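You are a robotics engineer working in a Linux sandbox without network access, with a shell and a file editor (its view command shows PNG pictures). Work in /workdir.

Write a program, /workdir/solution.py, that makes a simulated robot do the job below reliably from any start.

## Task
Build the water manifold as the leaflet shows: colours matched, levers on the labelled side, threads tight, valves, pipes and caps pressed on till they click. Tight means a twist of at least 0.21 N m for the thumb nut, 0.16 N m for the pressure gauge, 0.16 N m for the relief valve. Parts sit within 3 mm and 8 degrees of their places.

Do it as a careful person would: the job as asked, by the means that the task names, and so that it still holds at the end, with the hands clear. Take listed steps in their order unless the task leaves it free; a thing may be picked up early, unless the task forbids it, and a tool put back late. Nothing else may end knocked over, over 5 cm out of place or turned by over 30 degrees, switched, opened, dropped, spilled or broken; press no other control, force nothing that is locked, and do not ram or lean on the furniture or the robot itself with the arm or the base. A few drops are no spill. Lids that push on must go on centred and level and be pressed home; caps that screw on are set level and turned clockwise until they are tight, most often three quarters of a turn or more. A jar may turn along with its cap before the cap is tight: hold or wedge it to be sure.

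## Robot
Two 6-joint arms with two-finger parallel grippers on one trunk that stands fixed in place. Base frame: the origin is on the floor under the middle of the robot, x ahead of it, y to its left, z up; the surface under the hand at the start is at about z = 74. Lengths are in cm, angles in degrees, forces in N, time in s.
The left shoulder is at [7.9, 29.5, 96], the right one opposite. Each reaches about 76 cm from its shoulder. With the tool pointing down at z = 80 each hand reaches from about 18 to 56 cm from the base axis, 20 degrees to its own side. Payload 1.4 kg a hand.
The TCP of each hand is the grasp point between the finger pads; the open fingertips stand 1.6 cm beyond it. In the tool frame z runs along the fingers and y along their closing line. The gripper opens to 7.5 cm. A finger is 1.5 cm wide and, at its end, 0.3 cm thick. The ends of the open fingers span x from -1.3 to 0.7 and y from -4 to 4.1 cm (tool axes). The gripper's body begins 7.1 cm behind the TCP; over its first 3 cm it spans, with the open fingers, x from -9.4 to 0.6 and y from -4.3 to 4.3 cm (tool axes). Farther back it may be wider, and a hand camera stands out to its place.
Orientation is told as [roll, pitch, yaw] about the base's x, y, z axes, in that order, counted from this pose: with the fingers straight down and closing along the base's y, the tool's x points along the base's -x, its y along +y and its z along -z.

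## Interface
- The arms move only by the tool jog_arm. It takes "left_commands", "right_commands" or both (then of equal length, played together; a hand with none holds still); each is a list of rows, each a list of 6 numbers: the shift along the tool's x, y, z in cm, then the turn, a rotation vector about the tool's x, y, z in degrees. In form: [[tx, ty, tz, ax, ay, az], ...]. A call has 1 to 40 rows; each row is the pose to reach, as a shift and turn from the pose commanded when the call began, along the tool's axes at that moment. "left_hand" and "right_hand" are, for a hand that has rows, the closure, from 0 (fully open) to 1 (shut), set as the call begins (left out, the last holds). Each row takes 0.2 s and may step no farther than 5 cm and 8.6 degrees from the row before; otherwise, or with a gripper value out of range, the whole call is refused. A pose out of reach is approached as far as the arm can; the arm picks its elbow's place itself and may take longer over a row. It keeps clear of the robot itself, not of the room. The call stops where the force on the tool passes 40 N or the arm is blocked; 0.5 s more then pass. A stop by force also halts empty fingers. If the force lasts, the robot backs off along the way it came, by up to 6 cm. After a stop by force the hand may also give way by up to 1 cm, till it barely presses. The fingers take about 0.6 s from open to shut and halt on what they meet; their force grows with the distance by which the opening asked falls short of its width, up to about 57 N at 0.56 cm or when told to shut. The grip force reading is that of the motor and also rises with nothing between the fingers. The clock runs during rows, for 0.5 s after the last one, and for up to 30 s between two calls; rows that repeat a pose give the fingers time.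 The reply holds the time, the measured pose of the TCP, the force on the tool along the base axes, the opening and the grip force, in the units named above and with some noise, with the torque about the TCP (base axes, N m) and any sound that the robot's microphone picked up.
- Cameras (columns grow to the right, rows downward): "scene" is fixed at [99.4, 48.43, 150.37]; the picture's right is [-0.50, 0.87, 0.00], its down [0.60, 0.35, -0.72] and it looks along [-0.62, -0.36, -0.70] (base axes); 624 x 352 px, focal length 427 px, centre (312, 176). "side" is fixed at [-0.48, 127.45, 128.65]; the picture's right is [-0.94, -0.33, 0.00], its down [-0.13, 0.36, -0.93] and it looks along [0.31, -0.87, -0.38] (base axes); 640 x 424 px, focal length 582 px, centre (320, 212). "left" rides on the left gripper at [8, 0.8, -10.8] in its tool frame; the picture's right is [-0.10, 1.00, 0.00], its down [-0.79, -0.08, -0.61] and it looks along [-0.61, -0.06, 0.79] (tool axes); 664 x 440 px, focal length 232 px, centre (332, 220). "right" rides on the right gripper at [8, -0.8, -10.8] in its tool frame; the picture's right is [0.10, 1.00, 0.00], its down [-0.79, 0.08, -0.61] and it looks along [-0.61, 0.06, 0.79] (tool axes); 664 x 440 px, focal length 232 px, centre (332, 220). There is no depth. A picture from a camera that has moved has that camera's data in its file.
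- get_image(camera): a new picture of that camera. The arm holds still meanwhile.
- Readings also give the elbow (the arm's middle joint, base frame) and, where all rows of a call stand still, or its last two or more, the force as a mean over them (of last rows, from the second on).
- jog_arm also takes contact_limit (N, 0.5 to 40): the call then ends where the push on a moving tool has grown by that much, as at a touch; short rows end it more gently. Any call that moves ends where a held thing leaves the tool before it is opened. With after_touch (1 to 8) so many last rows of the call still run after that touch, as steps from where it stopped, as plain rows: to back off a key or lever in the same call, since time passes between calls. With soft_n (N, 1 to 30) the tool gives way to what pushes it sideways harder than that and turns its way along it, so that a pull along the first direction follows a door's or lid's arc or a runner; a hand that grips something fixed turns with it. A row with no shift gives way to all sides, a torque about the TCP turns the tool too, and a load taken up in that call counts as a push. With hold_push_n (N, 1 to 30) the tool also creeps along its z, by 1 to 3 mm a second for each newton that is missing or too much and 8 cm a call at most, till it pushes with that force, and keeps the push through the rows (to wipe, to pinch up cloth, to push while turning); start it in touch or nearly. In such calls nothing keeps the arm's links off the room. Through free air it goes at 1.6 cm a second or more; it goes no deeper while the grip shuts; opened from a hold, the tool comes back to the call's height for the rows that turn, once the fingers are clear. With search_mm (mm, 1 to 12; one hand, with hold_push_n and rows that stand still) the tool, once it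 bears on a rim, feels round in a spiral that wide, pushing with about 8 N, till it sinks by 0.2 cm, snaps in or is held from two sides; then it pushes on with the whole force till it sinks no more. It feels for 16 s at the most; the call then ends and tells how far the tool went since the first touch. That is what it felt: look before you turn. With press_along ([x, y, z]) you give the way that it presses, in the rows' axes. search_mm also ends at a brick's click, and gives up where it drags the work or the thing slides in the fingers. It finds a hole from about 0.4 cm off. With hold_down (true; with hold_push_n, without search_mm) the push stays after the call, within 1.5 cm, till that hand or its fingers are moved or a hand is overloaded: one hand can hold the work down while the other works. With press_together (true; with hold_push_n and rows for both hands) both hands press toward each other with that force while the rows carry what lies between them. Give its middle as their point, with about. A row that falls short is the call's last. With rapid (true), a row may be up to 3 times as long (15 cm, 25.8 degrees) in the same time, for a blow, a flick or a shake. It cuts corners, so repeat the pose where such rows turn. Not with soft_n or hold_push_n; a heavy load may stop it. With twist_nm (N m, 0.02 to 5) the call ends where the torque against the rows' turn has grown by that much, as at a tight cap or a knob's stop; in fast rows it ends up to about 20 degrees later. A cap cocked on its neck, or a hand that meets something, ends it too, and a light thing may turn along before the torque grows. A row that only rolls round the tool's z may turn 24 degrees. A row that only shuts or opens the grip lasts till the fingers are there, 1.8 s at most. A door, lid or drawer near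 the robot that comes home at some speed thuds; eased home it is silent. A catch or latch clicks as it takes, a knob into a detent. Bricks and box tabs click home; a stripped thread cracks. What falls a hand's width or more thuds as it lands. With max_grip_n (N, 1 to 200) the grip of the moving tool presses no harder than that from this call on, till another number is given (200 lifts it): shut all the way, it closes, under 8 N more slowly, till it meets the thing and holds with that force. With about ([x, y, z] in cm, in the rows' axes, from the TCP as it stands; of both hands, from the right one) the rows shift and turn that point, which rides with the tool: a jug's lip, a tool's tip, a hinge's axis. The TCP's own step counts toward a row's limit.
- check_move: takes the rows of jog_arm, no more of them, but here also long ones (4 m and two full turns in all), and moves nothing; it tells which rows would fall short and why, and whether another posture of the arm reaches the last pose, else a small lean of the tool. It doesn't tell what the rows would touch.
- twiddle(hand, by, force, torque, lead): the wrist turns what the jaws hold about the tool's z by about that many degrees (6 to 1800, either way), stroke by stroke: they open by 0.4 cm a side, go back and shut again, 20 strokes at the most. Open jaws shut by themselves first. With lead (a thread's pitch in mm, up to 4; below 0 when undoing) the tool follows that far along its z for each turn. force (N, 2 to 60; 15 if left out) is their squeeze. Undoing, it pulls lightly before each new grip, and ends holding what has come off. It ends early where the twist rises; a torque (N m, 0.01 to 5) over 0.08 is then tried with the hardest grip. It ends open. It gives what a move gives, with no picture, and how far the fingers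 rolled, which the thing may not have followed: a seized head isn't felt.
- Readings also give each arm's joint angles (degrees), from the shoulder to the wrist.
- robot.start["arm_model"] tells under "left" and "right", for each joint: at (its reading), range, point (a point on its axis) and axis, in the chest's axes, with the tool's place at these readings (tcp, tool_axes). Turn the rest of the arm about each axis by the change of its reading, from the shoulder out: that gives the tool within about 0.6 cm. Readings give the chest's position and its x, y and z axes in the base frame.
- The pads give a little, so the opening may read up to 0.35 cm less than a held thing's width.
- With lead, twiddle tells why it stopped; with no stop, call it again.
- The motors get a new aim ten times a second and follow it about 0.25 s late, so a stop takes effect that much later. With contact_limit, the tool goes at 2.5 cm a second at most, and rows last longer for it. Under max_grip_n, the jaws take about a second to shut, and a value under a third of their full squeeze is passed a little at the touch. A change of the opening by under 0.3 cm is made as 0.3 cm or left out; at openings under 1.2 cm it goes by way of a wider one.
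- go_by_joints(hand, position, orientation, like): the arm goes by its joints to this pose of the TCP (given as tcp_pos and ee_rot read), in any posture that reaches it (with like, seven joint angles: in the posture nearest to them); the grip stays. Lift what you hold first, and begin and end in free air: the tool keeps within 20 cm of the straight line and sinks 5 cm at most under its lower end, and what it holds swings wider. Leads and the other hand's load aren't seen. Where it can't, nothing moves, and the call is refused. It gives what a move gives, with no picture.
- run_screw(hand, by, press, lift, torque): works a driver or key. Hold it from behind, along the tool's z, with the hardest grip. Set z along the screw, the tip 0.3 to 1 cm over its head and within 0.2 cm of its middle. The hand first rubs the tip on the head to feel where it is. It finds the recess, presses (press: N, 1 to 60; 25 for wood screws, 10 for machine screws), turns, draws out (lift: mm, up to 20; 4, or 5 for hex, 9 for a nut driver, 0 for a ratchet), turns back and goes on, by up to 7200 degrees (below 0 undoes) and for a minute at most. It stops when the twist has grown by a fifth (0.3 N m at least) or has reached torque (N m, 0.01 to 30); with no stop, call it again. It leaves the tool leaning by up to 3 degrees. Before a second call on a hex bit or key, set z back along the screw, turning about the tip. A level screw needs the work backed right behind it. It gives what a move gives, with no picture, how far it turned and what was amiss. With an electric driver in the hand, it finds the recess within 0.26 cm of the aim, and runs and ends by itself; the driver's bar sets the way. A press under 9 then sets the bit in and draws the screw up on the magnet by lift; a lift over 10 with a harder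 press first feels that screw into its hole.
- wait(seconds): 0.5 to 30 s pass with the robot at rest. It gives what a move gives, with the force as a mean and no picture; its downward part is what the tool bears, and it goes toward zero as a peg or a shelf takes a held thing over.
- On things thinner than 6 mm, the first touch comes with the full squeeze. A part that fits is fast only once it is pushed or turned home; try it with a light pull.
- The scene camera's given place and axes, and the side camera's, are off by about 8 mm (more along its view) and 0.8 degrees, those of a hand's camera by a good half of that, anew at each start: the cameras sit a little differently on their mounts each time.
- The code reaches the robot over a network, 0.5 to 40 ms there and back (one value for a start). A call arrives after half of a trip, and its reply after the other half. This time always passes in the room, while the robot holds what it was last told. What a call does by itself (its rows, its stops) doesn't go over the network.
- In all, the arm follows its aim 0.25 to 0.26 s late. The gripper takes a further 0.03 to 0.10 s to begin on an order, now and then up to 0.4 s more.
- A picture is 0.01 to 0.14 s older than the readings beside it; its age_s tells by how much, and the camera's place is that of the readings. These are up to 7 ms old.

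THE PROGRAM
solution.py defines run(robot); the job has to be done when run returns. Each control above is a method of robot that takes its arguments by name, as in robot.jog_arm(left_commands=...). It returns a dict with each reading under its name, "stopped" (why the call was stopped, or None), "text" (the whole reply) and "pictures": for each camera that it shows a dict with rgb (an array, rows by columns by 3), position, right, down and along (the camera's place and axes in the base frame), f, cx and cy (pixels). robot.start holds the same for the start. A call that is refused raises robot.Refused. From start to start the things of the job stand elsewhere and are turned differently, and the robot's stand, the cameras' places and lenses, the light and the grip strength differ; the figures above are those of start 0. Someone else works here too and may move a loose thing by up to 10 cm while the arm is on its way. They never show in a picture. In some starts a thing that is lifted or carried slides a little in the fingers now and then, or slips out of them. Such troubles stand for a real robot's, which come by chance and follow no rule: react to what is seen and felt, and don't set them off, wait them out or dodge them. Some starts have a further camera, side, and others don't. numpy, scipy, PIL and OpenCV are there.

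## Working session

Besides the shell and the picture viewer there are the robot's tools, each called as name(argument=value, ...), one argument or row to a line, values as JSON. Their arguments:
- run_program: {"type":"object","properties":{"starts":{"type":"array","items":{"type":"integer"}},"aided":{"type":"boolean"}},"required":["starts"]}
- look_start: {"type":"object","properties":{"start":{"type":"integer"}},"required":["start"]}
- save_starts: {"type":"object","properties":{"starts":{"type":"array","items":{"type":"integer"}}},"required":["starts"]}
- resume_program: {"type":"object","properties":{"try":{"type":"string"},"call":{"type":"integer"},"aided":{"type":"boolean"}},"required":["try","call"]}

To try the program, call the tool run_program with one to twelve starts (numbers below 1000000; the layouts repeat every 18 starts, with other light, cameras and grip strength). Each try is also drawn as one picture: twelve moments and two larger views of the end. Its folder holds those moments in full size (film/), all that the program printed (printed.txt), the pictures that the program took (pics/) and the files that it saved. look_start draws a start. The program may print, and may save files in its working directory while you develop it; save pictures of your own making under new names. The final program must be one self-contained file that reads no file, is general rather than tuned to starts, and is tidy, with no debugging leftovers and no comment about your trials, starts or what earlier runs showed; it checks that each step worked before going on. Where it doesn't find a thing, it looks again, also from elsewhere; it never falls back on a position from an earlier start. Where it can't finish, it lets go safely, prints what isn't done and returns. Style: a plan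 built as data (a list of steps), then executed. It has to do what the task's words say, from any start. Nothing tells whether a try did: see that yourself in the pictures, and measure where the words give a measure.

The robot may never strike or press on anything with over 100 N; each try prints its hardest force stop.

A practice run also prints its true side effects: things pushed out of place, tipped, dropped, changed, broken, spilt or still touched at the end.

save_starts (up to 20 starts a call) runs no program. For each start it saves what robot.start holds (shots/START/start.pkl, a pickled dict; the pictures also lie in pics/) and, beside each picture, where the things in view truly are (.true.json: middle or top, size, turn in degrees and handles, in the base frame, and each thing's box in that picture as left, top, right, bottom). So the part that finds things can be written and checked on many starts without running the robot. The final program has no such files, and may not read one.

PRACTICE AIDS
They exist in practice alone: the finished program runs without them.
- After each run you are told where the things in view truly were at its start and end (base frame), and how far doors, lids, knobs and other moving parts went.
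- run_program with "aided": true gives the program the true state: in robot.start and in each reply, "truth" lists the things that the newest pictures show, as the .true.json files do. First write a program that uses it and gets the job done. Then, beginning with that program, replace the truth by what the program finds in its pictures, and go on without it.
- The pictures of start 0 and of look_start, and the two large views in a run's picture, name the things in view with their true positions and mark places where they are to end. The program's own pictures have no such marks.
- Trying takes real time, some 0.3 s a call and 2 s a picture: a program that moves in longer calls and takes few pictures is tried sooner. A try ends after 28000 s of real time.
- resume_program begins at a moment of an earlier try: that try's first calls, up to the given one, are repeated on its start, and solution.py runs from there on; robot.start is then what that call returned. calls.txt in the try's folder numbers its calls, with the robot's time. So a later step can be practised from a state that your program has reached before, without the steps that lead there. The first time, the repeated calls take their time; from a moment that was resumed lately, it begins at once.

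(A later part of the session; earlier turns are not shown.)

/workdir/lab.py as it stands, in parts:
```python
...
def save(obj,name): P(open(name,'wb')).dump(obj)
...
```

View /workdir/runs/037_start159/film.png

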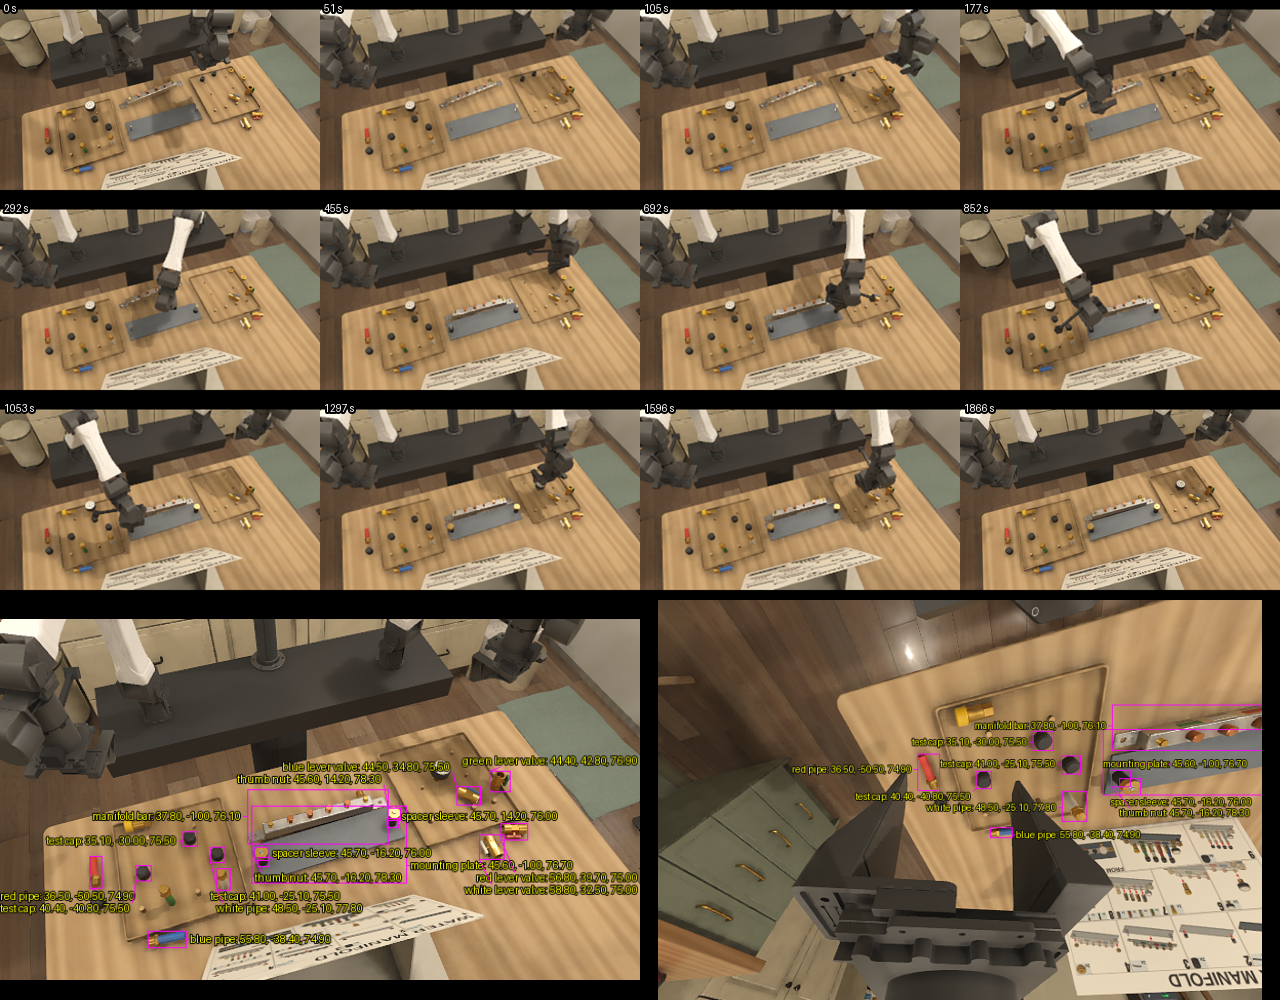

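```bash
cd /workdir; awk '$2>=320 && $2<=470' runs/037_start159/calls.txt | awk '{printf "%s:%s:%s ", $1,$2,$4}'; echo; ls runs/037_start159/pics | sed -n 1,140p | tr '\n' ' '
```

```text
216:320.6:jog_arm 217:321.4:jog_arm 218:322.1:jog_arm 219:322.9:jog_arm 220:324.2:jog_arm 221:325.8:jog_arm 222:326.8:jog_arm 223:327.8:wait 224:327.8:get_image 225:331.7:jog_arm 226:332.7:wait 227:332.8:get_image 228:333.8:jog_arm 229:334.5:jog_arm 230:335.6:wait 231:335.6:get_image 232:336.4:jog_arm 233:337.2:jog_arm 234:337.9:jog_arm 235:338.6:jog_arm 236:339.4:jog_arm 237:340.1:jog_arm 238:340.9:jog_arm 239:341.6:jog_arm 240:342.4:jog_arm 241:343.1:jog_arm 242:344.1:jog_arm 243:345.0:jog_arm 244:345.9:jog_arm 245:346.9:jog_arm 246:347.8:jog_arm 247:348.8:jog_arm 248:349.5:jog_arm 249:350.4:jog_arm 250:351.6:jog_arm 251:353.2:jog_arm 252:354.2:wait 253:354.2:get_image 254:359.3:jog_arm 255:360.4:wait 256:360.4:get_image 257:361.6:jog_arm 258:362.6:wait 259:362.6:get_image 260:364.1:jog_arm 261:364.9:jog_arm 262:365.6:jog_arm 263:366.4:jog_arm 264:367.1:jog_arm 265:367.9:jog_arm 266:368.6:jog_arm 267:369.5:jog_arm 268:370.3:jog_arm 269:371.6:jog_arm 270:373.1:jog_arm 271:373.9:jog_arm 272:374.9:wait 273:375.0:get_image 274:376.6:jog_arm 275:377.7:wait 276:377.7:get_image 277:378.9:jog_arm 278:379.7:jog_arm 279:380.4:jog_arm 280:381.1:jog_arm 281:381.9:jog_arm 282:382.6:jog_arm 283:383.4:jog_arm 284:384.1:jog_arm 285:384.9:jog_arm 286:385.6:jog_arm 287:386.3:jog_arm 288:387.1:jog_arm 289:388.0:jog_arm 290:389.2:jog_arm 291:390.5:jog_arm 292:391.8:jog_arm 293:392.8:wait 294:392.8:get_image 295:393.9:jog_arm 296:394.9:wait 297:394.9:get_image 298:396.4:jog_arm 299:397.8:jog_arm 300:399.3:jog_arm 301:400.3:jog_arm 302:401.3:wait 303:401.3:get_image 304:405.0:jog_arm 305:406.1:wait 306:406.1:get_image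 307:407.6:jog_arm 308:408.3:jog_arm 309:409.0:jog_arm 310:409.8:jog_arm 311:410.5:jog_arm 312:411.9:jog_arm 313:412.9:wait 314:412.9:get_image 315:414.1:jog_arm 316:415.0:jog_arm 317:415.7:jog_arm 318:416.4:jog_arm 319:417.6:jog_arm 320:418.3:jog_arm 321:419.1:jog_arm 322:419.8:jog_arm 323:420.5:jog_arm 324:421.3:jog_arm 325:422.3:jog_arm 326:423.1:jog_arm 327:423.8:jog_arm 328:424.6:jog_arm 329:425.3:jog_arm 330:426.6:jog_arm 331:428.4:jog_arm 332:429.7:jog_arm 333:430.4:jog_arm 334:431.2:jog_arm 335:431.9:jog_arm 336:432.7:jog_arm 337:433.6:jog_arm 338:435.0:jog_arm 339:436.3:jog_arm 340:437.4:wait 341:437.4:get_image 342:438.9:jog_arm 343:439.9:wait 344:440.0:get_image 345:447.5:jog_arm 346:449.9:jog_arm 347:450.9:wait 348:451.0:get_image 349:452.1:jog_arm 350:452.8:jog_arm 351:453.8:wait 352:453.9:get_image 353:455.1:jog_arm 354:455.8:jog_arm 355:457.2:jog_arm 356:458.7:jog_arm 357:459.7:jog_arm 358:460.7:wait 359:460.7:get_image 360:466.3:jog_arm 361:467.4:wait 362:467.4:get_image 363:468.5:jog_arm 364:469.2:jog_arm 
000_left.json 000_left.png 000_right.json 000_right.png 000_scene.json 000_scene.png 000_side.json 000_side.png 002_left.json 002_left.png 004_right.json 004_right.png 009_left.json 009_left.png 013_left.json 013_left.png 017_left.json 017_left.png 020_left.json 020_left.png 024_left.json 024_left.png 028_left.json 028_left.png 031_left.json 031_left.png 035_left.json 035_left.png 039_left.json 039_left.png 044_right.json 044_right.png 048_right.json 048_right.png 052_right.json 052_right.png 055_right.json 055_right.png 059_right.json 059_right.png 063_right.json 063_right.png 066_right.json 066_right.png 070_right.json 070_right.png 073_right.json 073_right.png 077_left.json 077_left.png 081_left.json 081_left.png 085_left.json 085_left.png 088_left.json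 088_left.png 092_left.json 092_left.png 095_left.json 095_left.png 099_left.json 099_left.png 1016_left.json 1016_left.png 1019_left.json 1019_left.png 1022_left.json 1022_left.png 1026_left.json 1026_left.png 102_left.json 102_left.png 1041_left.json 1041_left.png 1047_left.json 1047_left.png 1055_left.json 1055_left.png 1058_left.json 1058_left.png 1061_left.json 1061_left.png 1064_left.json 1064_left.png 1067_left.json 1067_left.png 106_left.json 106_left.png 1071_left.json 1071_left.png 1086_left.json 1086_left.png 1091_left.json 1091_left.png 1098_left.json 1098_left.png 109_left.json 109_left.png 1101_left.json 1101_left.png 1104_left.json 1104_left.png 1108_left.json 1108_left.png 1111_left.json 1111_left.png 1115_left.json 1115_left.png 1130_left.json 1130_left.png 1136_left.json 1136_left.png 113_right.json 113_right.png 1143_left.json 1143_left.png 1146_left.json 1146_left.png 1149_left.json 1149_left.png 1152_left.json 1152_left.png 1155_left.json 1155_left.png 1160_left.json 1160_left.png 1175_left.json 1175_left.png 117_right.json 117_right.png 1180_left.json 1180_left.png 1192_left.json 1192_left.png 1195_left.json 1195_left.png 1198_left.json 1198_left.png 1201_left.json 1201_left.png 
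```

```bash
cd /workdir; cat src/80_skills.py src/85_joints.py
```

```text
# ---------------------------------------------------------------- picking up and putting down

PINCH = np.array([PAD_MIDDLE, 0, FINGERTIP - 0.7])


class Gone(Trouble):
    """A part is not where it was thought to be."""


def standoff(arm, tool, width, least):
    """The lowest pose above this one, and at least so far above it, that is well clear of everything."""
    obstacles, heights = arm.scene.obstacles(arm.held), least + np.arange(-2.1, 9, 0.7)
    poses = shifted(tool, arm.scene.way_up(tool) * heights[:, None])
    gaps = [arm.gap_at(each, obstacles, width) if arm.chain.margin(each) > 2 * DEG else -9 for each in arm.solve(poses)]
    return poses[np.argmax(np.minimum(gaps, CLEAR) - 0.5 * (heights < least - 0.1) * (least + 3 - heights))]


def opening_for(arm, span, tool, part):
    """An opening that leaves about as much room beside a part as beside its neighbours."""
    margins, obstacles = np.array([0.25, 0.4, 0.6, 0.9, 1.3]), arm.scene.obstacles(part)
    widths = np.minimum(span + 2 * margins, OPEN)
    gaps = np.array([room(arm, tool, width, obstacles, 4.0) for width in widths])
    gaps[1:] = np.minimum.accumulate(gaps[1:])
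    return widths[np.argmax(np.minimum(gaps, margins) + 0.1 * margins) if gaps.max() > 0 else 1]


def headroom(part, tool):
    """How far the tool must rise from a grasp for its fingertips to be over the part."""
    return apply(part.frame, part.kind.skin)[:, 2].max() + 0.6 - apply(tool, Z * FINGERTIP)[2]


def reach_down(arm, part, grasp):
    """Looks at a part closely and puts the open fingers round it."""
    scene, name = arm.scene, part.kind.name
    above = headroom(part, part.frame @ grasp.frame)
    arm.travel(standoff(arm, part.frame @ grasp.frame, OPEN, above + 2.0), OPEN)
    shots = [arm.look()]
    seen = track(shots, scene, part)
    if seen is None:
        shots = [arm.look_at(part.centre, 20)]
        seen = track(shots, scene, part)
        arm.travel(standoff(arm, part.frame @ grasp.frame, OPEN, above + 2.0))
    debug(shots[-1], [part.body], part.centre, 'hover')
    if seen is False:
        raise Gone(f"the {name} is not where it was")
    if not part.mounted and second_thought(shots[-1], scene, part):
        raise Trouble(f"the {name} looks different from near")
    for other in scene.parts:
        if other is not part and not other.mounted and size(other.centre - part.centre) < 12:
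            track(shots, scene, other, 1.0)
    width = opening_for(arm, grasp.span, part.frame @ grasp.frame, part)
    hover = shifted(part.frame @ grasp.frame, above * scene.way_up(part.frame @ grasp.frame))
    arm.check(arm.line(hover, width=width))
    arm.settle(hover, 0.12, 0.3)
    shots.append(arm.look())
    if not (track(shots, scene, part, 0.5, 0.4 if seen else 0.6) or seen and track(shots[1:], scene, part) is not False):
        raise Gone(f"the {name} is not where it was")
    tool = part.frame @ grasp.frame
    arm.check(arm.shift(tool[:3, 3] - arm.tool[:3, 3], 0.7))
    arm.settle(tool, 0.08, 0.08, 8)
    log('  down', tw(arm.tool, tool), 'open', round(width, 2), force(arm))
    if size(twist_between(arm.tool, tool)[3:] / [0.4, 0.4, 0.7 if part.kind in (SPACER, CAP) else 0.4]) > 1:
        part.unsure = not part.mounted and part.kind is not BAR
        raise Trouble(f"the fingers do not get down to the {name}")


def take_hold(arm, part, grasp):
    """Shuts the fingers on the part that is between them."""
    tool = part.frame @ grasp.frame
    arm.play([arm.command] * 3, 0.0)
    log('  shut', arm.width, grasp.grip.width, tw(arm.tool, tool))
    if not -0.5 < arm.width - grasp.grip.width < 0.2 + grasp.grip.bulge:
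        part.unsure = not part.mounted and part.kind is not BAR
        raise Trouble(f"the fingers did not shut on the {part.kind.name} as they should")
    slip = twist_between(pose(PINCH), inverse(arm.tool) @ tool @ pose(PINCH)) * [0, 1, 0, 1, 0, 1]
    arm.held, arm.held_width = part, arm.width
    arm.hold = nudged(pose(PINCH), slip) @ pose(-PINCH) @ inverse(grasp.frame)


def sight_held(arm, shot):
    """Corrects the pose of the held part in the hand, in case it has slid."""
    view, kind = copy.copy(shot), arm.held.kind
    view.camera, lever_shows = arm.lens, kind in VALVES.values() and abs(arm.hold[1, 0]) < 0.8

    def fit_from(hold, slide):
        spread = np.diag([0.8 * DEG, 10 * slide * DEG, 0.8 * DEG, slide, 0.04, slide]) ** 2
        spread[:3, :3] += np.outer(hold[:3, 2], hold[:3, 2]) * ((5 if lever_shows else 1) * DEG) ** 2
        return refine([view], kind.solids, hold, carried(spread, PINCH, hold[:3, 3]), (), (6, 4, 2.5, 1.5))

    shifts = lattice(0.2, 7)[:, [0, 2, 1]]
    holds = swing(about(Y, np.arange(-40, 41, 5) * DEG), PINCH) @ arm.hold
    scores = np.array([likeness(view, kind, hold, view.open, shifts)[0] for hold in holds])
    scores -= 0.1 * dot(shifts, shifts) + 0.1 * abs(np.linspace(-1, 1, len(holds)))[:, None]
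    best, shift = np.unravel_index(scores.argmax(), scores.shape)
    slid = shifted(holds[best], shifts[shift])
    slid = turn_lever(view, kind, slid, view.open) if lever_shows else slid
    sunk = [] if kind.height < 3 else shifted(arm.hold, np.outer([0.7, 1.4, 2.1], -arm.tool[2, :3] * [1, 0, 1]))
    fit, other = fit_from(arm.hold, 0.1), max((fit_from(hold, 0.25) for hold in (slid, *sunk)), key=lambda each: each.hits)
    log('  held', fit.hits, round(fit.share, 2), tw(arm.hold, fit.frame), '| other', other.hits, tw(arm.hold, other.frame), arm.width)
    swung = size(twist_between(arm.hold, other.frame)[:2])
    end_on = abs(other.frame[:3, 2] @ unit(apply(other.frame, kind.middle) - view.origin)) > 0.99 and not kind.squat
    if other.hits > (1.3 + 2 * swung * kind.squat) * fit.hits + 5 and other.share > 0.5 and not end_on:
        fit = other
    debug(view, [(kind.solids, fit.frame)], apply(fit.frame, kind.middle), 'held') if fit is other or fit.share < .5 else 0
    if fit.share > 0.25:
        arm.hold = fit.frame


def lift(arm):
    """Raises the held part clear of what it stood on, and out from under the robot's beam."""
    under = BEAM_FRONT + 1.5 - apply(inverse(arm.scene.trunk) @ arm.load, arm.held.kind.skin)[:, 0].min()
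    up = 2.5 * arm.scene.way_up(arm.tool)
    arm.check(arm.shift(up + max(under - up[0], 0) * X, 0.6))
    arm.check(arm.line(standoff(arm, arm.tool, arm.width, 2.1), 1.0))
    sight_held(arm, arm.look())


class Descent:
    """Lets a held part down to its seat under a light push, told by how far the command leads the soft arm."""

    def __init__(self, arm, seat, rise):
        self.arm, self.seat, self.rise, self.free = arm, seat, rise, arm.lead + 0.5
        self.sag, self.felt_about = np.nan_to_num(arm.chain.backward(arm.command) - arm.joints), False
        self.holes = np.outer([-1, 1], Y) * (STUD_SPAN if arm.held.kind is BAR else 0)

    @property
    def height(self):
        """How far the part is above its seat; of the bar, its higher end."""
        return apply(self.arm.load - self.seat, self.holes)[:, 2].max()

    @property
    def aside(self):
        return size((self.arm.load - self.seat)[:2, 3])

    @property
    def push(self):
        return self.arm.lead - self.free

    @property
    def caught(self):
        """Whether the mate holds the part from the side so that the soft wrist is bent over."""
        return self.arm.load[2, 2] < math.cos(4.5 * DEG)

    def approach(self):
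        """Goes down till the part touches or enters its mate."""
        for _ in range(10):
            before = self.height
            self.step(np.zeros(3), -0.3)
            if self.height > self.rise + 0.1 and self.height < before - 0.1:
                self.free = self.arm.lead
                self.sag = np.nan_to_num(self.arm.chain.backward(self.arm.command) - self.arm.joints)
            if self.push > 0.5 or self.height < self.rise - 0.1:
                break

    def step(self, offset, up, hop=()):
        """Moves towards an offset from the seat's axis and up by so much, by way of the heights of a hop."""
        arm = self.arm
        miss = twist_between(arm.load, shifted(self.seat, offset))
        aim = shifted(arm.command, [*np.clip(0.8 * miss[3:5], -0.25, 0.25), up])
        arm.check(arm.play([shifted(aim, height * Z) for height in (*hop, 0)]))
        log('    step', offset[:2], tw(self.seat, arm.load), 'push', round(self.push, 2), force(arm), truth(arm))

    def feel_in(self, entry, hop, stride):
        """Sets the part down at place after place along a spiral till it sinks in. Gives whether it did."""
        sunk = self.rise - entry
        for angle in np.sqrt(4 * math.pi * np.r_[0, 0, 0, np.arange(46)]):
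            if self.height < sunk or self.aside > 0.8 or self.caught:
                break
            if angle > 0 and not self.felt_about:
                sunk, self.felt_about = min(sunk, self.height - 0.15), True
            offset = stride * angle / (2 * math.pi) * np.array([math.cos(angle), math.sin(angle), 0])
            self.step(offset, max(self.push - 0.7, -0.4), hop if angle else ())
        return self.height < sunk or self.caught

    def is_in(self, lowest, proud):
        """Whether the part stands upright in its mate, and has not tipped in the fingers or slid down beside it."""
        if self.felt_about and not self.arm.held.kind.squat:
            sight_held(self.arm, self.arm.look())
        log('    is in?', tw(self.seat, self.arm.load))
        return self.aside < 0.7 and lowest < self.height < proud and self.arm.load[2, 2] > math.cos(9 * DEG)

    def sink(self, push):
        """Lets the part down as far as it goes, without pressing it sideways."""
        for _ in range(14):
            arm, before = self.arm, self.height
            aside = (arm.told - arm.command)[:2, 3]
            arm.check(arm.shift([*0.5 * aside, self.push - min(max(before, 0) + 0.6, push)], 0.5))
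            log('    sink', tw(self.seat, arm.load), 'push', round(self.push, 2), force(arm), truth(arm))
            if before - self.height < 0.06 and size(aside) < 0.3:
                break


def let_go(arm):
    """Takes the push off, opens the fingers and lifts them clear."""
    part, width = arm.held, arm.width
    arm.relax()
    part.frame, arm.held = part.frame if arm.emptied else arm.load, None
    span = max(width, 0 if part.kind is BAR else 2 * abs(apply(arm.hold, part.kind.skin)[:, 1]).max())
    arm.play([arm.command] * 2, opening_for(arm, span, arm.tool, part))
    arm.check(arm.shift(Z * (headroom(part, arm.tool) + 1.0), 0.8))


def set_down(arm, place):
    """Puts the held part down on the table."""
    part = arm.held
    arm.travel(standoff(arm, place @ inverse(arm.hold), arm.width, 2.1))
    sight_held(arm, arm.look())
    arm.check(arm.line(shifted(place, 0.9 * Z) @ inverse(arm.hold)))
    arm.settle(shifted(place, 0.9 * Z) @ inverse(arm.hold), 0.2, 0.25, 8)
    descent = Descent(arm, place, 0.0)
    descent.approach()
    descent.sink(0.5)
    let_go(arm)
    part.frame = shifted(place, (part.frame - place)[:3, 3] * [1, 1, 0])
    part.unsure = part.kind.squat and unsteady(part.kind, place) or part.kind.propped(place)


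def examine(arm, part):
    """Looks at a part that may have tumbled from three sides, to tell whether it is there and how it lies."""
    scene, area = arm.scene, part.centre + lattice(2.0, 1)
    outward = unit((part.centre - apply(arm.calibration.foot, arm.chain.points[0])) * [1, 1, 0])
    shots = [arm.look_at(part.centre, 17, unit(about(Z, aside * DEG) @ outward - Z)) for aside in (-80, 0, 80)]
    scene.forget(part)
    for propped in (None, part.kind):
        found = find_parts(shots, scene, area, True, propped)
        seen = next((each for each in found if each.kind is part.kind), None)
        if seen and seen.edges > 0.6:
            break
    debug_examine(shots, found, part)
    scene.parts += [each for each in found if each is not seen and each.edges > 0.6]
    if seen is None:
        raise Gone(f"the {part.kind.name} is not where it was")
    part.frame, part.edges, part.unsure = seen.frame, max(seen.edges, part.edges), False
    if part.kind is CAP and cap_is_reversed(shots, part) or part.kind is NUT and nut_is_reversed(shots, part):
        part.frame = part.frame @ swing(about(X, math.pi), part.kind.middle)
    log('  examined', part.kind.name, part.centre, 'tilt', round(np.degrees(np.arccos(part.frame[2, 2].clip(-1, 1)))), 'propped' * int(part.kind.propped(part.frame)), round(seen.edges, 2), true_part(part))
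    scene.parts.append(part)


# ---------------------------------------------------------------- the mounting plate and what is on it

WIDE_REACHES = (8, 5, 3, 2, 1.5)


def mount_solids(arm, skip=None):
    """The plate with all that is mounted on it, in the plate's axes."""
    scene = arm.scene
    return PLATE + STUDS + [Solid(apply(inverse(scene.plate) @ part.frame, solid.corners), solid.colour)
                            for part in scene.parts if part.mounted and part not in (skip, arm.held)
                            for solid in part.kind.solids]


def held_bodies(arm, shot):
    return [(arm.held.kind.solids, shot.camera @ inverse(arm.lens) @ arm.hold)] if arm.held else []


def sight_mount(arm, shot, skip=None):
    """Fits the plate, with all that is mounted on it, to a picture."""
    plate, others = arm.scene.plate, held_bodies(arm, shot) + ([skip.body] if skip else [])
    spread = carried(9 * arm.calibration.uncertainty(shot.told[0], shot.camera), shot.origin, plate[:3, 3])
    return refine([shot], mount_solids(arm, skip), plate, spread + spreads(0.1, 0.1, 0.1, 0.1), others, WIDE_REACHES, 4.0)


def find_plate(arm):
    """Looks for the plate afresh, as it may have been moved. Its long sides alone do not tell where it is along them."""
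    scene, solids = arm.scene, mount_solids(arm)
    for along in ((0.4, 0, -1), (0.3, -0.5, -1), (0.3, 0.5, -1)):
        shot = arm.look_at(scene.plate[:3, 3], 30, unit(np.array(along)))
        frames = [guess @ pose(Y * slide) for guess in (scene.plate, search_plate(shot)) if guess is not None
                  for slide in range(-3, 4)]
        for _ in range(2):
            fits = [refine([shot], solids, frame, spreads(0.5, 3, 0.7, 0.25), held_bodies(arm, shot), WIDE_REACHES, 4.0)
                    for frame in frames]
            frames = [fit.frame for fit in fits]
        fit = max(fits, key=lambda each: each.hits)
        log('  plate', fit.hits, round(fit.share, 2), tw(scene.plate, fit.frame), [each.hits for each in fits])
        if fit.hits > 30 and fit.share > 0.45:
            return scene.move_plate(on_table(fit.frame))
    raise Trouble("the mounting plate is not to be seen")


def present(arm, place, rise, in_doubt):
    """Brings the held part right over its mate. The place is told in the plate's axes. Gives the seat's pose."""
    scene = arm.scene
    for fresh in (in_doubt, True):
        if fresh:
            find_plate(arm)
        arm.travel(standoff(arm, shifted(scene.plate @ place, Z * rise) @ inverse(arm.hold), arm.width, 2.1))
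        for close in (False, True):
            shot = arm.look()
            sight_held(arm, shot)
            fit = sight_mount(arm, shot)
            seat = fit.frame @ place
            log('  mount', fit.hits, fit.total, tw(scene.plate @ place, seat))
            debug(shot, [(PLATE + STUDS, fit.frame), (arm.held.kind.solids, arm.load)] + [(p.kind.solids, fit.frame @ inverse(arm.scene.plate) @ p.frame) for p in arm.scene.parts if p.mounted], shifted(seat, Z * rise)[:3, 3], 'mount') if close else 0
            if not fresh and (fit.share < 0.4 < fit.total / 100 or size((seat - scene.plate @ place)[:2, 3]) > 0.6):
                break
            tool = shifted(seat, Z * (rise + 0.9)) @ inverse(arm.hold)
            if not close:
                arm.check(arm.line(tool, 1.0))
            arm.settle(tool, 0.06 if close else 0.15, 0.25)
        else:
            return seat


def looks_right(miss):
    return size(miss[3:]) < 0.33 and size(miss[:2]) < 7 * DEG


def sight_seated(arm, shot, part, place, starts, spin=0.01):
    """Fits a part on its mate to a picture, once from each of some twists from its place. Spin is in degrees."""
    scene, kind = arm.scene, part.kind
    shot.camera = scene.plate @ inverse(sight_mount(arm, shot, part).frame) @ shot.camera
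    spread = spreads(0.3, 0.3, 0.1, 0.3) if kind is BAR else spreads(2, spin, 0.06, 0.3)
    return [refine([shot], kind.solids, nudged(scene.plate @ place, start), spread, scene.bodies(part), (4, 2.5, 1.5))
            for start in starts]


def inspect(arm, part, place, fast):
    """Measures a part that was just let go on its mate. Gives its twist from its place, or None if it is not there.

    It takes a second look, from another side, where the first one is poor or goes against what was felt.
    """
    miss = None
    for again in (False, True):
        shot = arm.look_at(part.centre, 16, unit(np.array([0.7, 0, -1]))) if again else arm.look()
        fits = sight_seated(arm, shot, part, place, np.outer([0, 0.5, 1.0], np.r_[0, 0, 0, Z]))
        fit = max(fits, key=lambda each: each.hits * (1.15 if fast and each is fits[0] else 1))
        log('  inspect', [each.hits for each in fits], fit.total, tw(arm.scene.plate @ place, fit.frame), truth(arm, part.kind))
        debug(shot, [(part.kind.solids, fit.frame)], part.centre, 'inspect')
        if fit.hits > 12 and fit.share > 0.4:
            part.frame, miss = fit.frame, twist_between(arm.scene.plate @ place, fit.frame)
            if looks_right(miss) or not fast:
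                break
    return miss


def lever_turn(arm, valve, place, tolerance):
    """By how much a valve is turned from its place, seen from the lever's side; from three places if it seems far off."""
    turns, spins = [], np.r_[0, -6, 6, -12, 12, -20:-90:-10, 20:90:10] * DEG
    for aside in (0, -0.5, 0.5):
        shot = arm.look_at(valve.centre, 17, unit(arm.scene.plate[:3, :3] @ [0.9, aside, -1]))
        fits = sight_seated(arm, shot, valve, place, np.outer(spins, np.r_[Z, 0, 0, 0]), 6)
        fit = max(fits, key=lambda each: each.hits * each.share * (1.1 if each is fits[0] else 1))
        log('  lever', fit.hits, fit.total, tw(arm.scene.plate @ place, fit.frame), 'from', shot.origin - valve.centre, true_yaw(valve.kind))
        debug(shot, [(valve.kind.solids, fit.frame)], valve.centre, 'lever')
        if fit.hits > 25 and fit.share > 0.45:
            turns.append(twist_between(arm.scene.plate @ place, fit.frame)[2])
            if abs(turns[-1]) < tolerance - DEG:
                return turns[-1]
    if not turns:
        raise Trouble(f"the lever of the {valve.kind.name} is not to be seen")
    return np.median(turns)


def read_labels(arm, bar):
    """The colours of the labels under the bar's ports."""
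    patch = np.c_[tuple(combinations([-1.3], np.linspace(-1, 1, 7), [1.5, 1.7, 1.9]))]
    odds = np.zeros((len(PORTS), len(LABELLED)))
    for aside in (0, 0.4, -0.4):
        shot = arm.look_at(bar.centre, 19, unit(bar.frame[:3, :3] @ [1, aside, -0.9]))
        shot.camera = arm.scene.plate @ inverse(sight_mount(arm, shot).frame) @ shot.camera
        for k, port in enumerate(PORTS):
            points = apply(bar.frame, patch + Y * port)
            odds[k] += [np.mean(shot.odds_at(colour, shot.project(points)) * shot.shows(points))
                        for colour in LABELLED.values()]
        ports, colours = linear_sum_assignment(-odds)
        log('  labels', odds.round(1).tolist())
        if np.sort(odds[ports, colours])[1] > 0.5:
            return [list(LABELLED)[colour] for colour in colours]
    raise Trouble("the labels on the bar cannot be read")


# ---------------------------------------------------------------- making parts fast

@dataclass
class Loose:
    """A part that slides down over a stud and lies there.

    Its foot meets its mate at the rise above its seat, and it has found its way once it is lower by the entry.
    It then sinks to a height over its seat that lies between the lowest and the proud one.
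    """
    rise: float
    entry: float
    spins, felt, hop, lowest, proud = 0, False, (0.6,), -0.5, np.inf

    def strain(self, arm, tools, point):
        """What it costs the arm to make the part fast from each of these poses."""
        return np.zeros(tools.shape[:-2])

    def fasten(self, arm, descent, fresh):
        """Gives whether the part is fast. One that is fresh on its mate may be left for a better grasp."""
        descent.sink(1.1)
        return descent.height < 0.4


@dataclass
class Bridging(Loose):
    """A part that goes over two studs at once, so that neither end may stay up."""
    felt, proud = True, 1.2

    def fasten(self, arm, descent, fresh):
        descent.sink(1.1)
        return descent.height < self.proud


@dataclass
class Threaded(Loose):
    """A part that is screwed down, stroke by stroke, till it takes a twist in N m. The pace is the turn of a row."""
    pitch: float
    turns: float
    twist: float
    pace: float
    spins, felt, lowest = 3, True, 0.25

    def strain(self, arm, tools, point):
        return 4.5 * np.clip((leaning(tools) - 22 * DEG) / (20 * DEG), 0, 1)

    def fasten(self, arm, descent, fresh):
        if fresh and leaning(arm.tool) > 45 * DEG:
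            return False
        screw, stops = Screw(arm, self, descent.height), 0
        if not fresh:
            screw.regrip()
            if screw.tighten():
                return True
        while screw.turned < 2 * math.pi * (self.turns + 3) and stops < 8:
            stopped_at = screw.stroke()
            screw.regrip()
            if stopped_at is not None:
                if screw.tighten():
                    return True
                stops += 1
                screw.last = max(stopped_at - 6 * DEG, screw.first + 35 * DEG)
                screw.regrip()
        return False


class Screw:
    """Turns the held part clockwise about its own upright axis, however the hand leans."""

    def __init__(self, arm, thread, height):
        self.arm, self.thread, self.height = arm, thread, max(height, 0.0)
        self.axis = arm.load[:3, 3]
        self.home = pose(self.axis, about(Z, heading(arm.load))) @ inverse(arm.hold)
        self.turned, self.angle, self.trim, self.frictions = 0.0, 0.0, 0.0, [0.08]
        _, self.first, self.last, self.opening = max(self.strokes(margin) for margin in (0.85, 0.65, 0.5))
        arm.line(self.home)
        log('  screw from', round(self.first / DEG), 'to', round(self.last / DEG), 'opening', round(self.opening, 2), 'height', round(self.height, 2))

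    def strokes(self, margin):
        """The worth, the ends and the opening of the longest stroke with the fingers so far from the part."""
        arm, angles = self.arm, np.arange(-50, 101, 5) * DEG
        obstacles, opening = arm.scene.obstacles(arm.held), arm.width + 2 * margin
        joints = arm.solve(shifted(self.tool(angles), -self.height * Z))
        free = np.array([arm.chain.margin(each) > 2 * DEG and obstacles.gap(arm.balls_at(each, opening), 0.4) > 0.3
                         and arm.own_gap(each, opening) > 0.1 for each in joints])
        runs, middle = ndimage.label(free)[0], abs(angles - 20 * DEG).argmin()
        if not free[middle]:
            return -margin, 5 * DEG, 40 * DEG, opening
        first, last = angles[runs == runs[middle]][[0, -1]]
        return (last - first) * margin ** 0.3, min(first, last - 35 * DEG), last, opening

    def tool(self, angle):
        sunk = min(self.thread.pitch * self.turned / (2 * math.pi), self.height)
        return shifted(swing(about(Z, -angle), self.axis) @ self.home, -sunk * Z)

    def turn_to(self, angle, pace=8 * DEG, width=None, **options):
        """Turns the hand; where the fingers are to move, it waits for them first."""
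        arm = self.arm
        angles = np.linspace(self.angle, angle, int(abs(angle - self.angle) / pace) + 2)
        joints = arm.solve(shifted(self.tool(angles), self.trim * Z))
        if not np.isfinite(joints).all():
            raise Trouble(f"the {arm.side} arm cannot turn the {arm.held.kind.name}")
        poses = list(arm.chain.forward(joints)[0])
        reply = arm.play(poses[1:] if width is None else [arm.command, *poses], width, **options)
        self.angle = -twist_between(self.home, arm.tool)[2] if reply["stopped"] else angle
        if arm.emptied:
            raise Trouble(f"the fingers lost the {arm.held.kind.name}")
        return reply

    def stroke(self):
        """Shuts the fingers and turns. Gives the angle at which a twist has stopped that, if one has."""
        start = self.angle
        reply = self.turn_to(self.last, self.thread.pace, 0.0, twist_nm=self.thread.twist + 0.09)
        self.turned += max(self.angle - start, 0)
        log('    stroke', round(self.turned / DEG), tw(self.tool(self.angle), self.arm.tool), self.arm.moment, self.arm.width, force(self.arm), reply["stopped"] and round(self.angle / DEG), truth(self.arm))
        if reply["stopped"]:
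            return self.angle
        self.frictions.append(min(abs(self.arm.moment[2]), 0.2))
        return None

    def regrip(self):
        """Opens the fingers and turns them back to where the strokes begin; that is sooner once they meet something."""
        if self.turn_to(self.first, width=self.opening, twist_nm=0.4 + max(self.arm.moment[2], 0))["stopped"]:
            log('    regrip stopped', round(self.angle / DEG), self.arm.moment)
            self.first = np.clip(self.angle + 8 * DEG, self.first, self.last - 35 * DEG)
            self.turn_to(self.first, width=self.opening)
        self.trim = np.clip(self.trim + 0.6 * (self.tool(self.first) - self.arm.tool)[2, 3], -0.6, 0.6)

    def tighten(self):
        """Shuts the fingers and turns on in small steps. Gives whether it is the part itself that bears the twist."""
        twists, friction = [0.0, 0.0], np.median(self.frictions)
        self.turn_to(self.first, width=0.0)
        while self.angle < self.first + 25 * DEG and min(twists[-2:]) < self.thread.twist + 0.15:
            self.turn_to(self.angle + (1.5 if twists[-1] > 0.1 else 2.5) * DEG)
            twists.append(self.arm.moment[2] - friction)
        self.turned += self.angle - self.first
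        log('    tighten', np.array(twists[2:]), 'friction', friction, tw(self.tool(self.angle), self.arm.tool), truth(self.arm))
        return min(twists[-2:]) > self.thread.twist + 0.07


@dataclass
class Snapped(Loose):
    """A part that is pressed on till it clicks. It is lifted clear between the places that it feels at."""
    felt, hop = True, (1.5, 1.5)

    def strain(self, arm, tools, point):
        most = arm.chain.most_push(arm.solve(tools), apply(inverse(arm.calibration.foot), point))
        return 4.5 * np.clip((40 - most) / 20, 0, 1) ** 1.5

    def fasten(self, arm, descent, fresh):
        part, press, push = arm.held, Press(arm, descent), 3.0
        log('  most push', round(press.most))
        if fresh and press.most < 18:
            return part.clicked
        while not part.clicked and push < press.most:
            push = min(push + 2.5, press.most)
            if press.bear(push)["stopped"]:
                return part.clicked
        for push in (min(push + 2, press.most), 0.6 * push, 0.25 * push, 0):
            if press.bear(push)["stopped"]:
                break
        return part.clicked


@dataclass
class Socketed(Snapped):
    """A long part that is pressed into a socket. It would tip in fingers that lean much."""
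    proud = 0.6

    def strain(self, arm, tools, point):
        return super().strain(arm, tools, point) + 12 * np.clip((leaning(tools) - 30 * DEG) / (12 * DEG), 0, 1)


class Press:
    """Pushes the held part straight down. The soft joints are each set ahead by what their share of the push needs."""

    def __init__(self, arm, descent):
        self.arm, self.descent, self.trim, self.bend = arm, descent, np.zeros(3), np.zeros(6)
        self.upright = pose(arm.load[:3, 3], about(Z, heading(arm.load)))
        self.point = apply(inverse(arm.calibration.foot), arm.load[:3, 3])
        self.most = min(arm.chain.most_push(arm.joints, self.point), 42.0)

    @property
    def actual(self):
        """The part's pose, allowing for the bend that the motors do not tell."""
        return self.arm.tool_at(self.arm.joints - self.bend) @ self.arm.hold

    def bear(self, push):
        arm, actual = self.arm, self.actual
        self.upright[2, 3] = actual[2, 3]
        self.trim = 0.85 * self.trim + np.clip(0.5 * twist_between(actual, self.upright)[:3], -DEG, DEG)
        torques = push * arm.chain.levers(arm.joints, self.point)
        self.bend = 0.62 * arm.calibration.give * torques
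        joints = arm.reach(nudged(self.upright, np.r_[self.trim, 0, 0, 0]) @ inverse(arm.hold))
        joints = joints + self.descent.sag + self.bend + torques / Chain.STIFFNESS
        reply = arm.play(arm.path(arm.chain.forward(joints)[0], 2.0))
        log('    press', round(push), tw(self.descent.seat, self.actual), 'trim', self.trim / DEG, force(arm), arm.moment, reply["stopped"], heard(reply), truth(arm))
        if arm.emptied:
            raise Trouble(f"the fingers lost the {arm.held.kind.name}")
        return reply
```

```bash
cd /workdir; cat > tmp/tile.py <<'E'
import sys,glob
from PIL import Image, ImageDraw
run=sys.argv[1]; ns=sys.argv[2:]
ims=[]
for n in ns:
    f=glob.glob(f'runs/{run}/pics/{int(n):03d}_*.png')[0]
    im=Image.open(f).convert('RGB'); ImageDraw.Draw(im).text((4,4),f.split('/')[-1],fill=(255,255,0)); ims.append(im)
c=3 if len(ims)>4 else 2
W,H=664,440
out=Image.new('RGB',(W*c,H*((len(ims)+c-1)//c)))
for i,im in enumerate(ims): out.paste(im,((i%c)*W,(i//c)*H))
out.save('tmp/b.png')
E
./py tmp/tile.py 037_start159 273 276 294 297 303 306 314 341 344
```

```text
Traceback (most recent call last):
  File "/workdir/tmp/tile.py", line 6, in <module>
    f=glob.glob(f'runs/{run}/pics/{int(n):03d}_*.png')[0]
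      ~~~~~~~~~~~~~~~~~~~~~~~~~~~~~~~~~~~~~~~~~~~~~~~~^^^
IndexError: list index out of range
```

```bash
cd /workdir; ls runs/037_start159/pics | grep png | sort -n | awk -F_ '$1>=200 && $1<=420' | tr '\n' ' '
```

```text
206_left.png 209_left.png 214_left.png 220_left.png 223_left.png 241_right.png 245_right.png 257_right.png 261_right.png 265_right.png 288_right.png 291_right.png 294_right.png 309_right.png 312_right.png 331_right.png 334_right.png 340_right.png 343_right.png 352_right.png 380_right.png 383_right.png 387_left.png 391_left.png 399_left.png 402_left.png 406_left.png 
```

```bash
cd /workdir; ./py tmp/tile.py 037_start159 309 312 331 334 340 343 352 380 383
```

```text
(no output)
```

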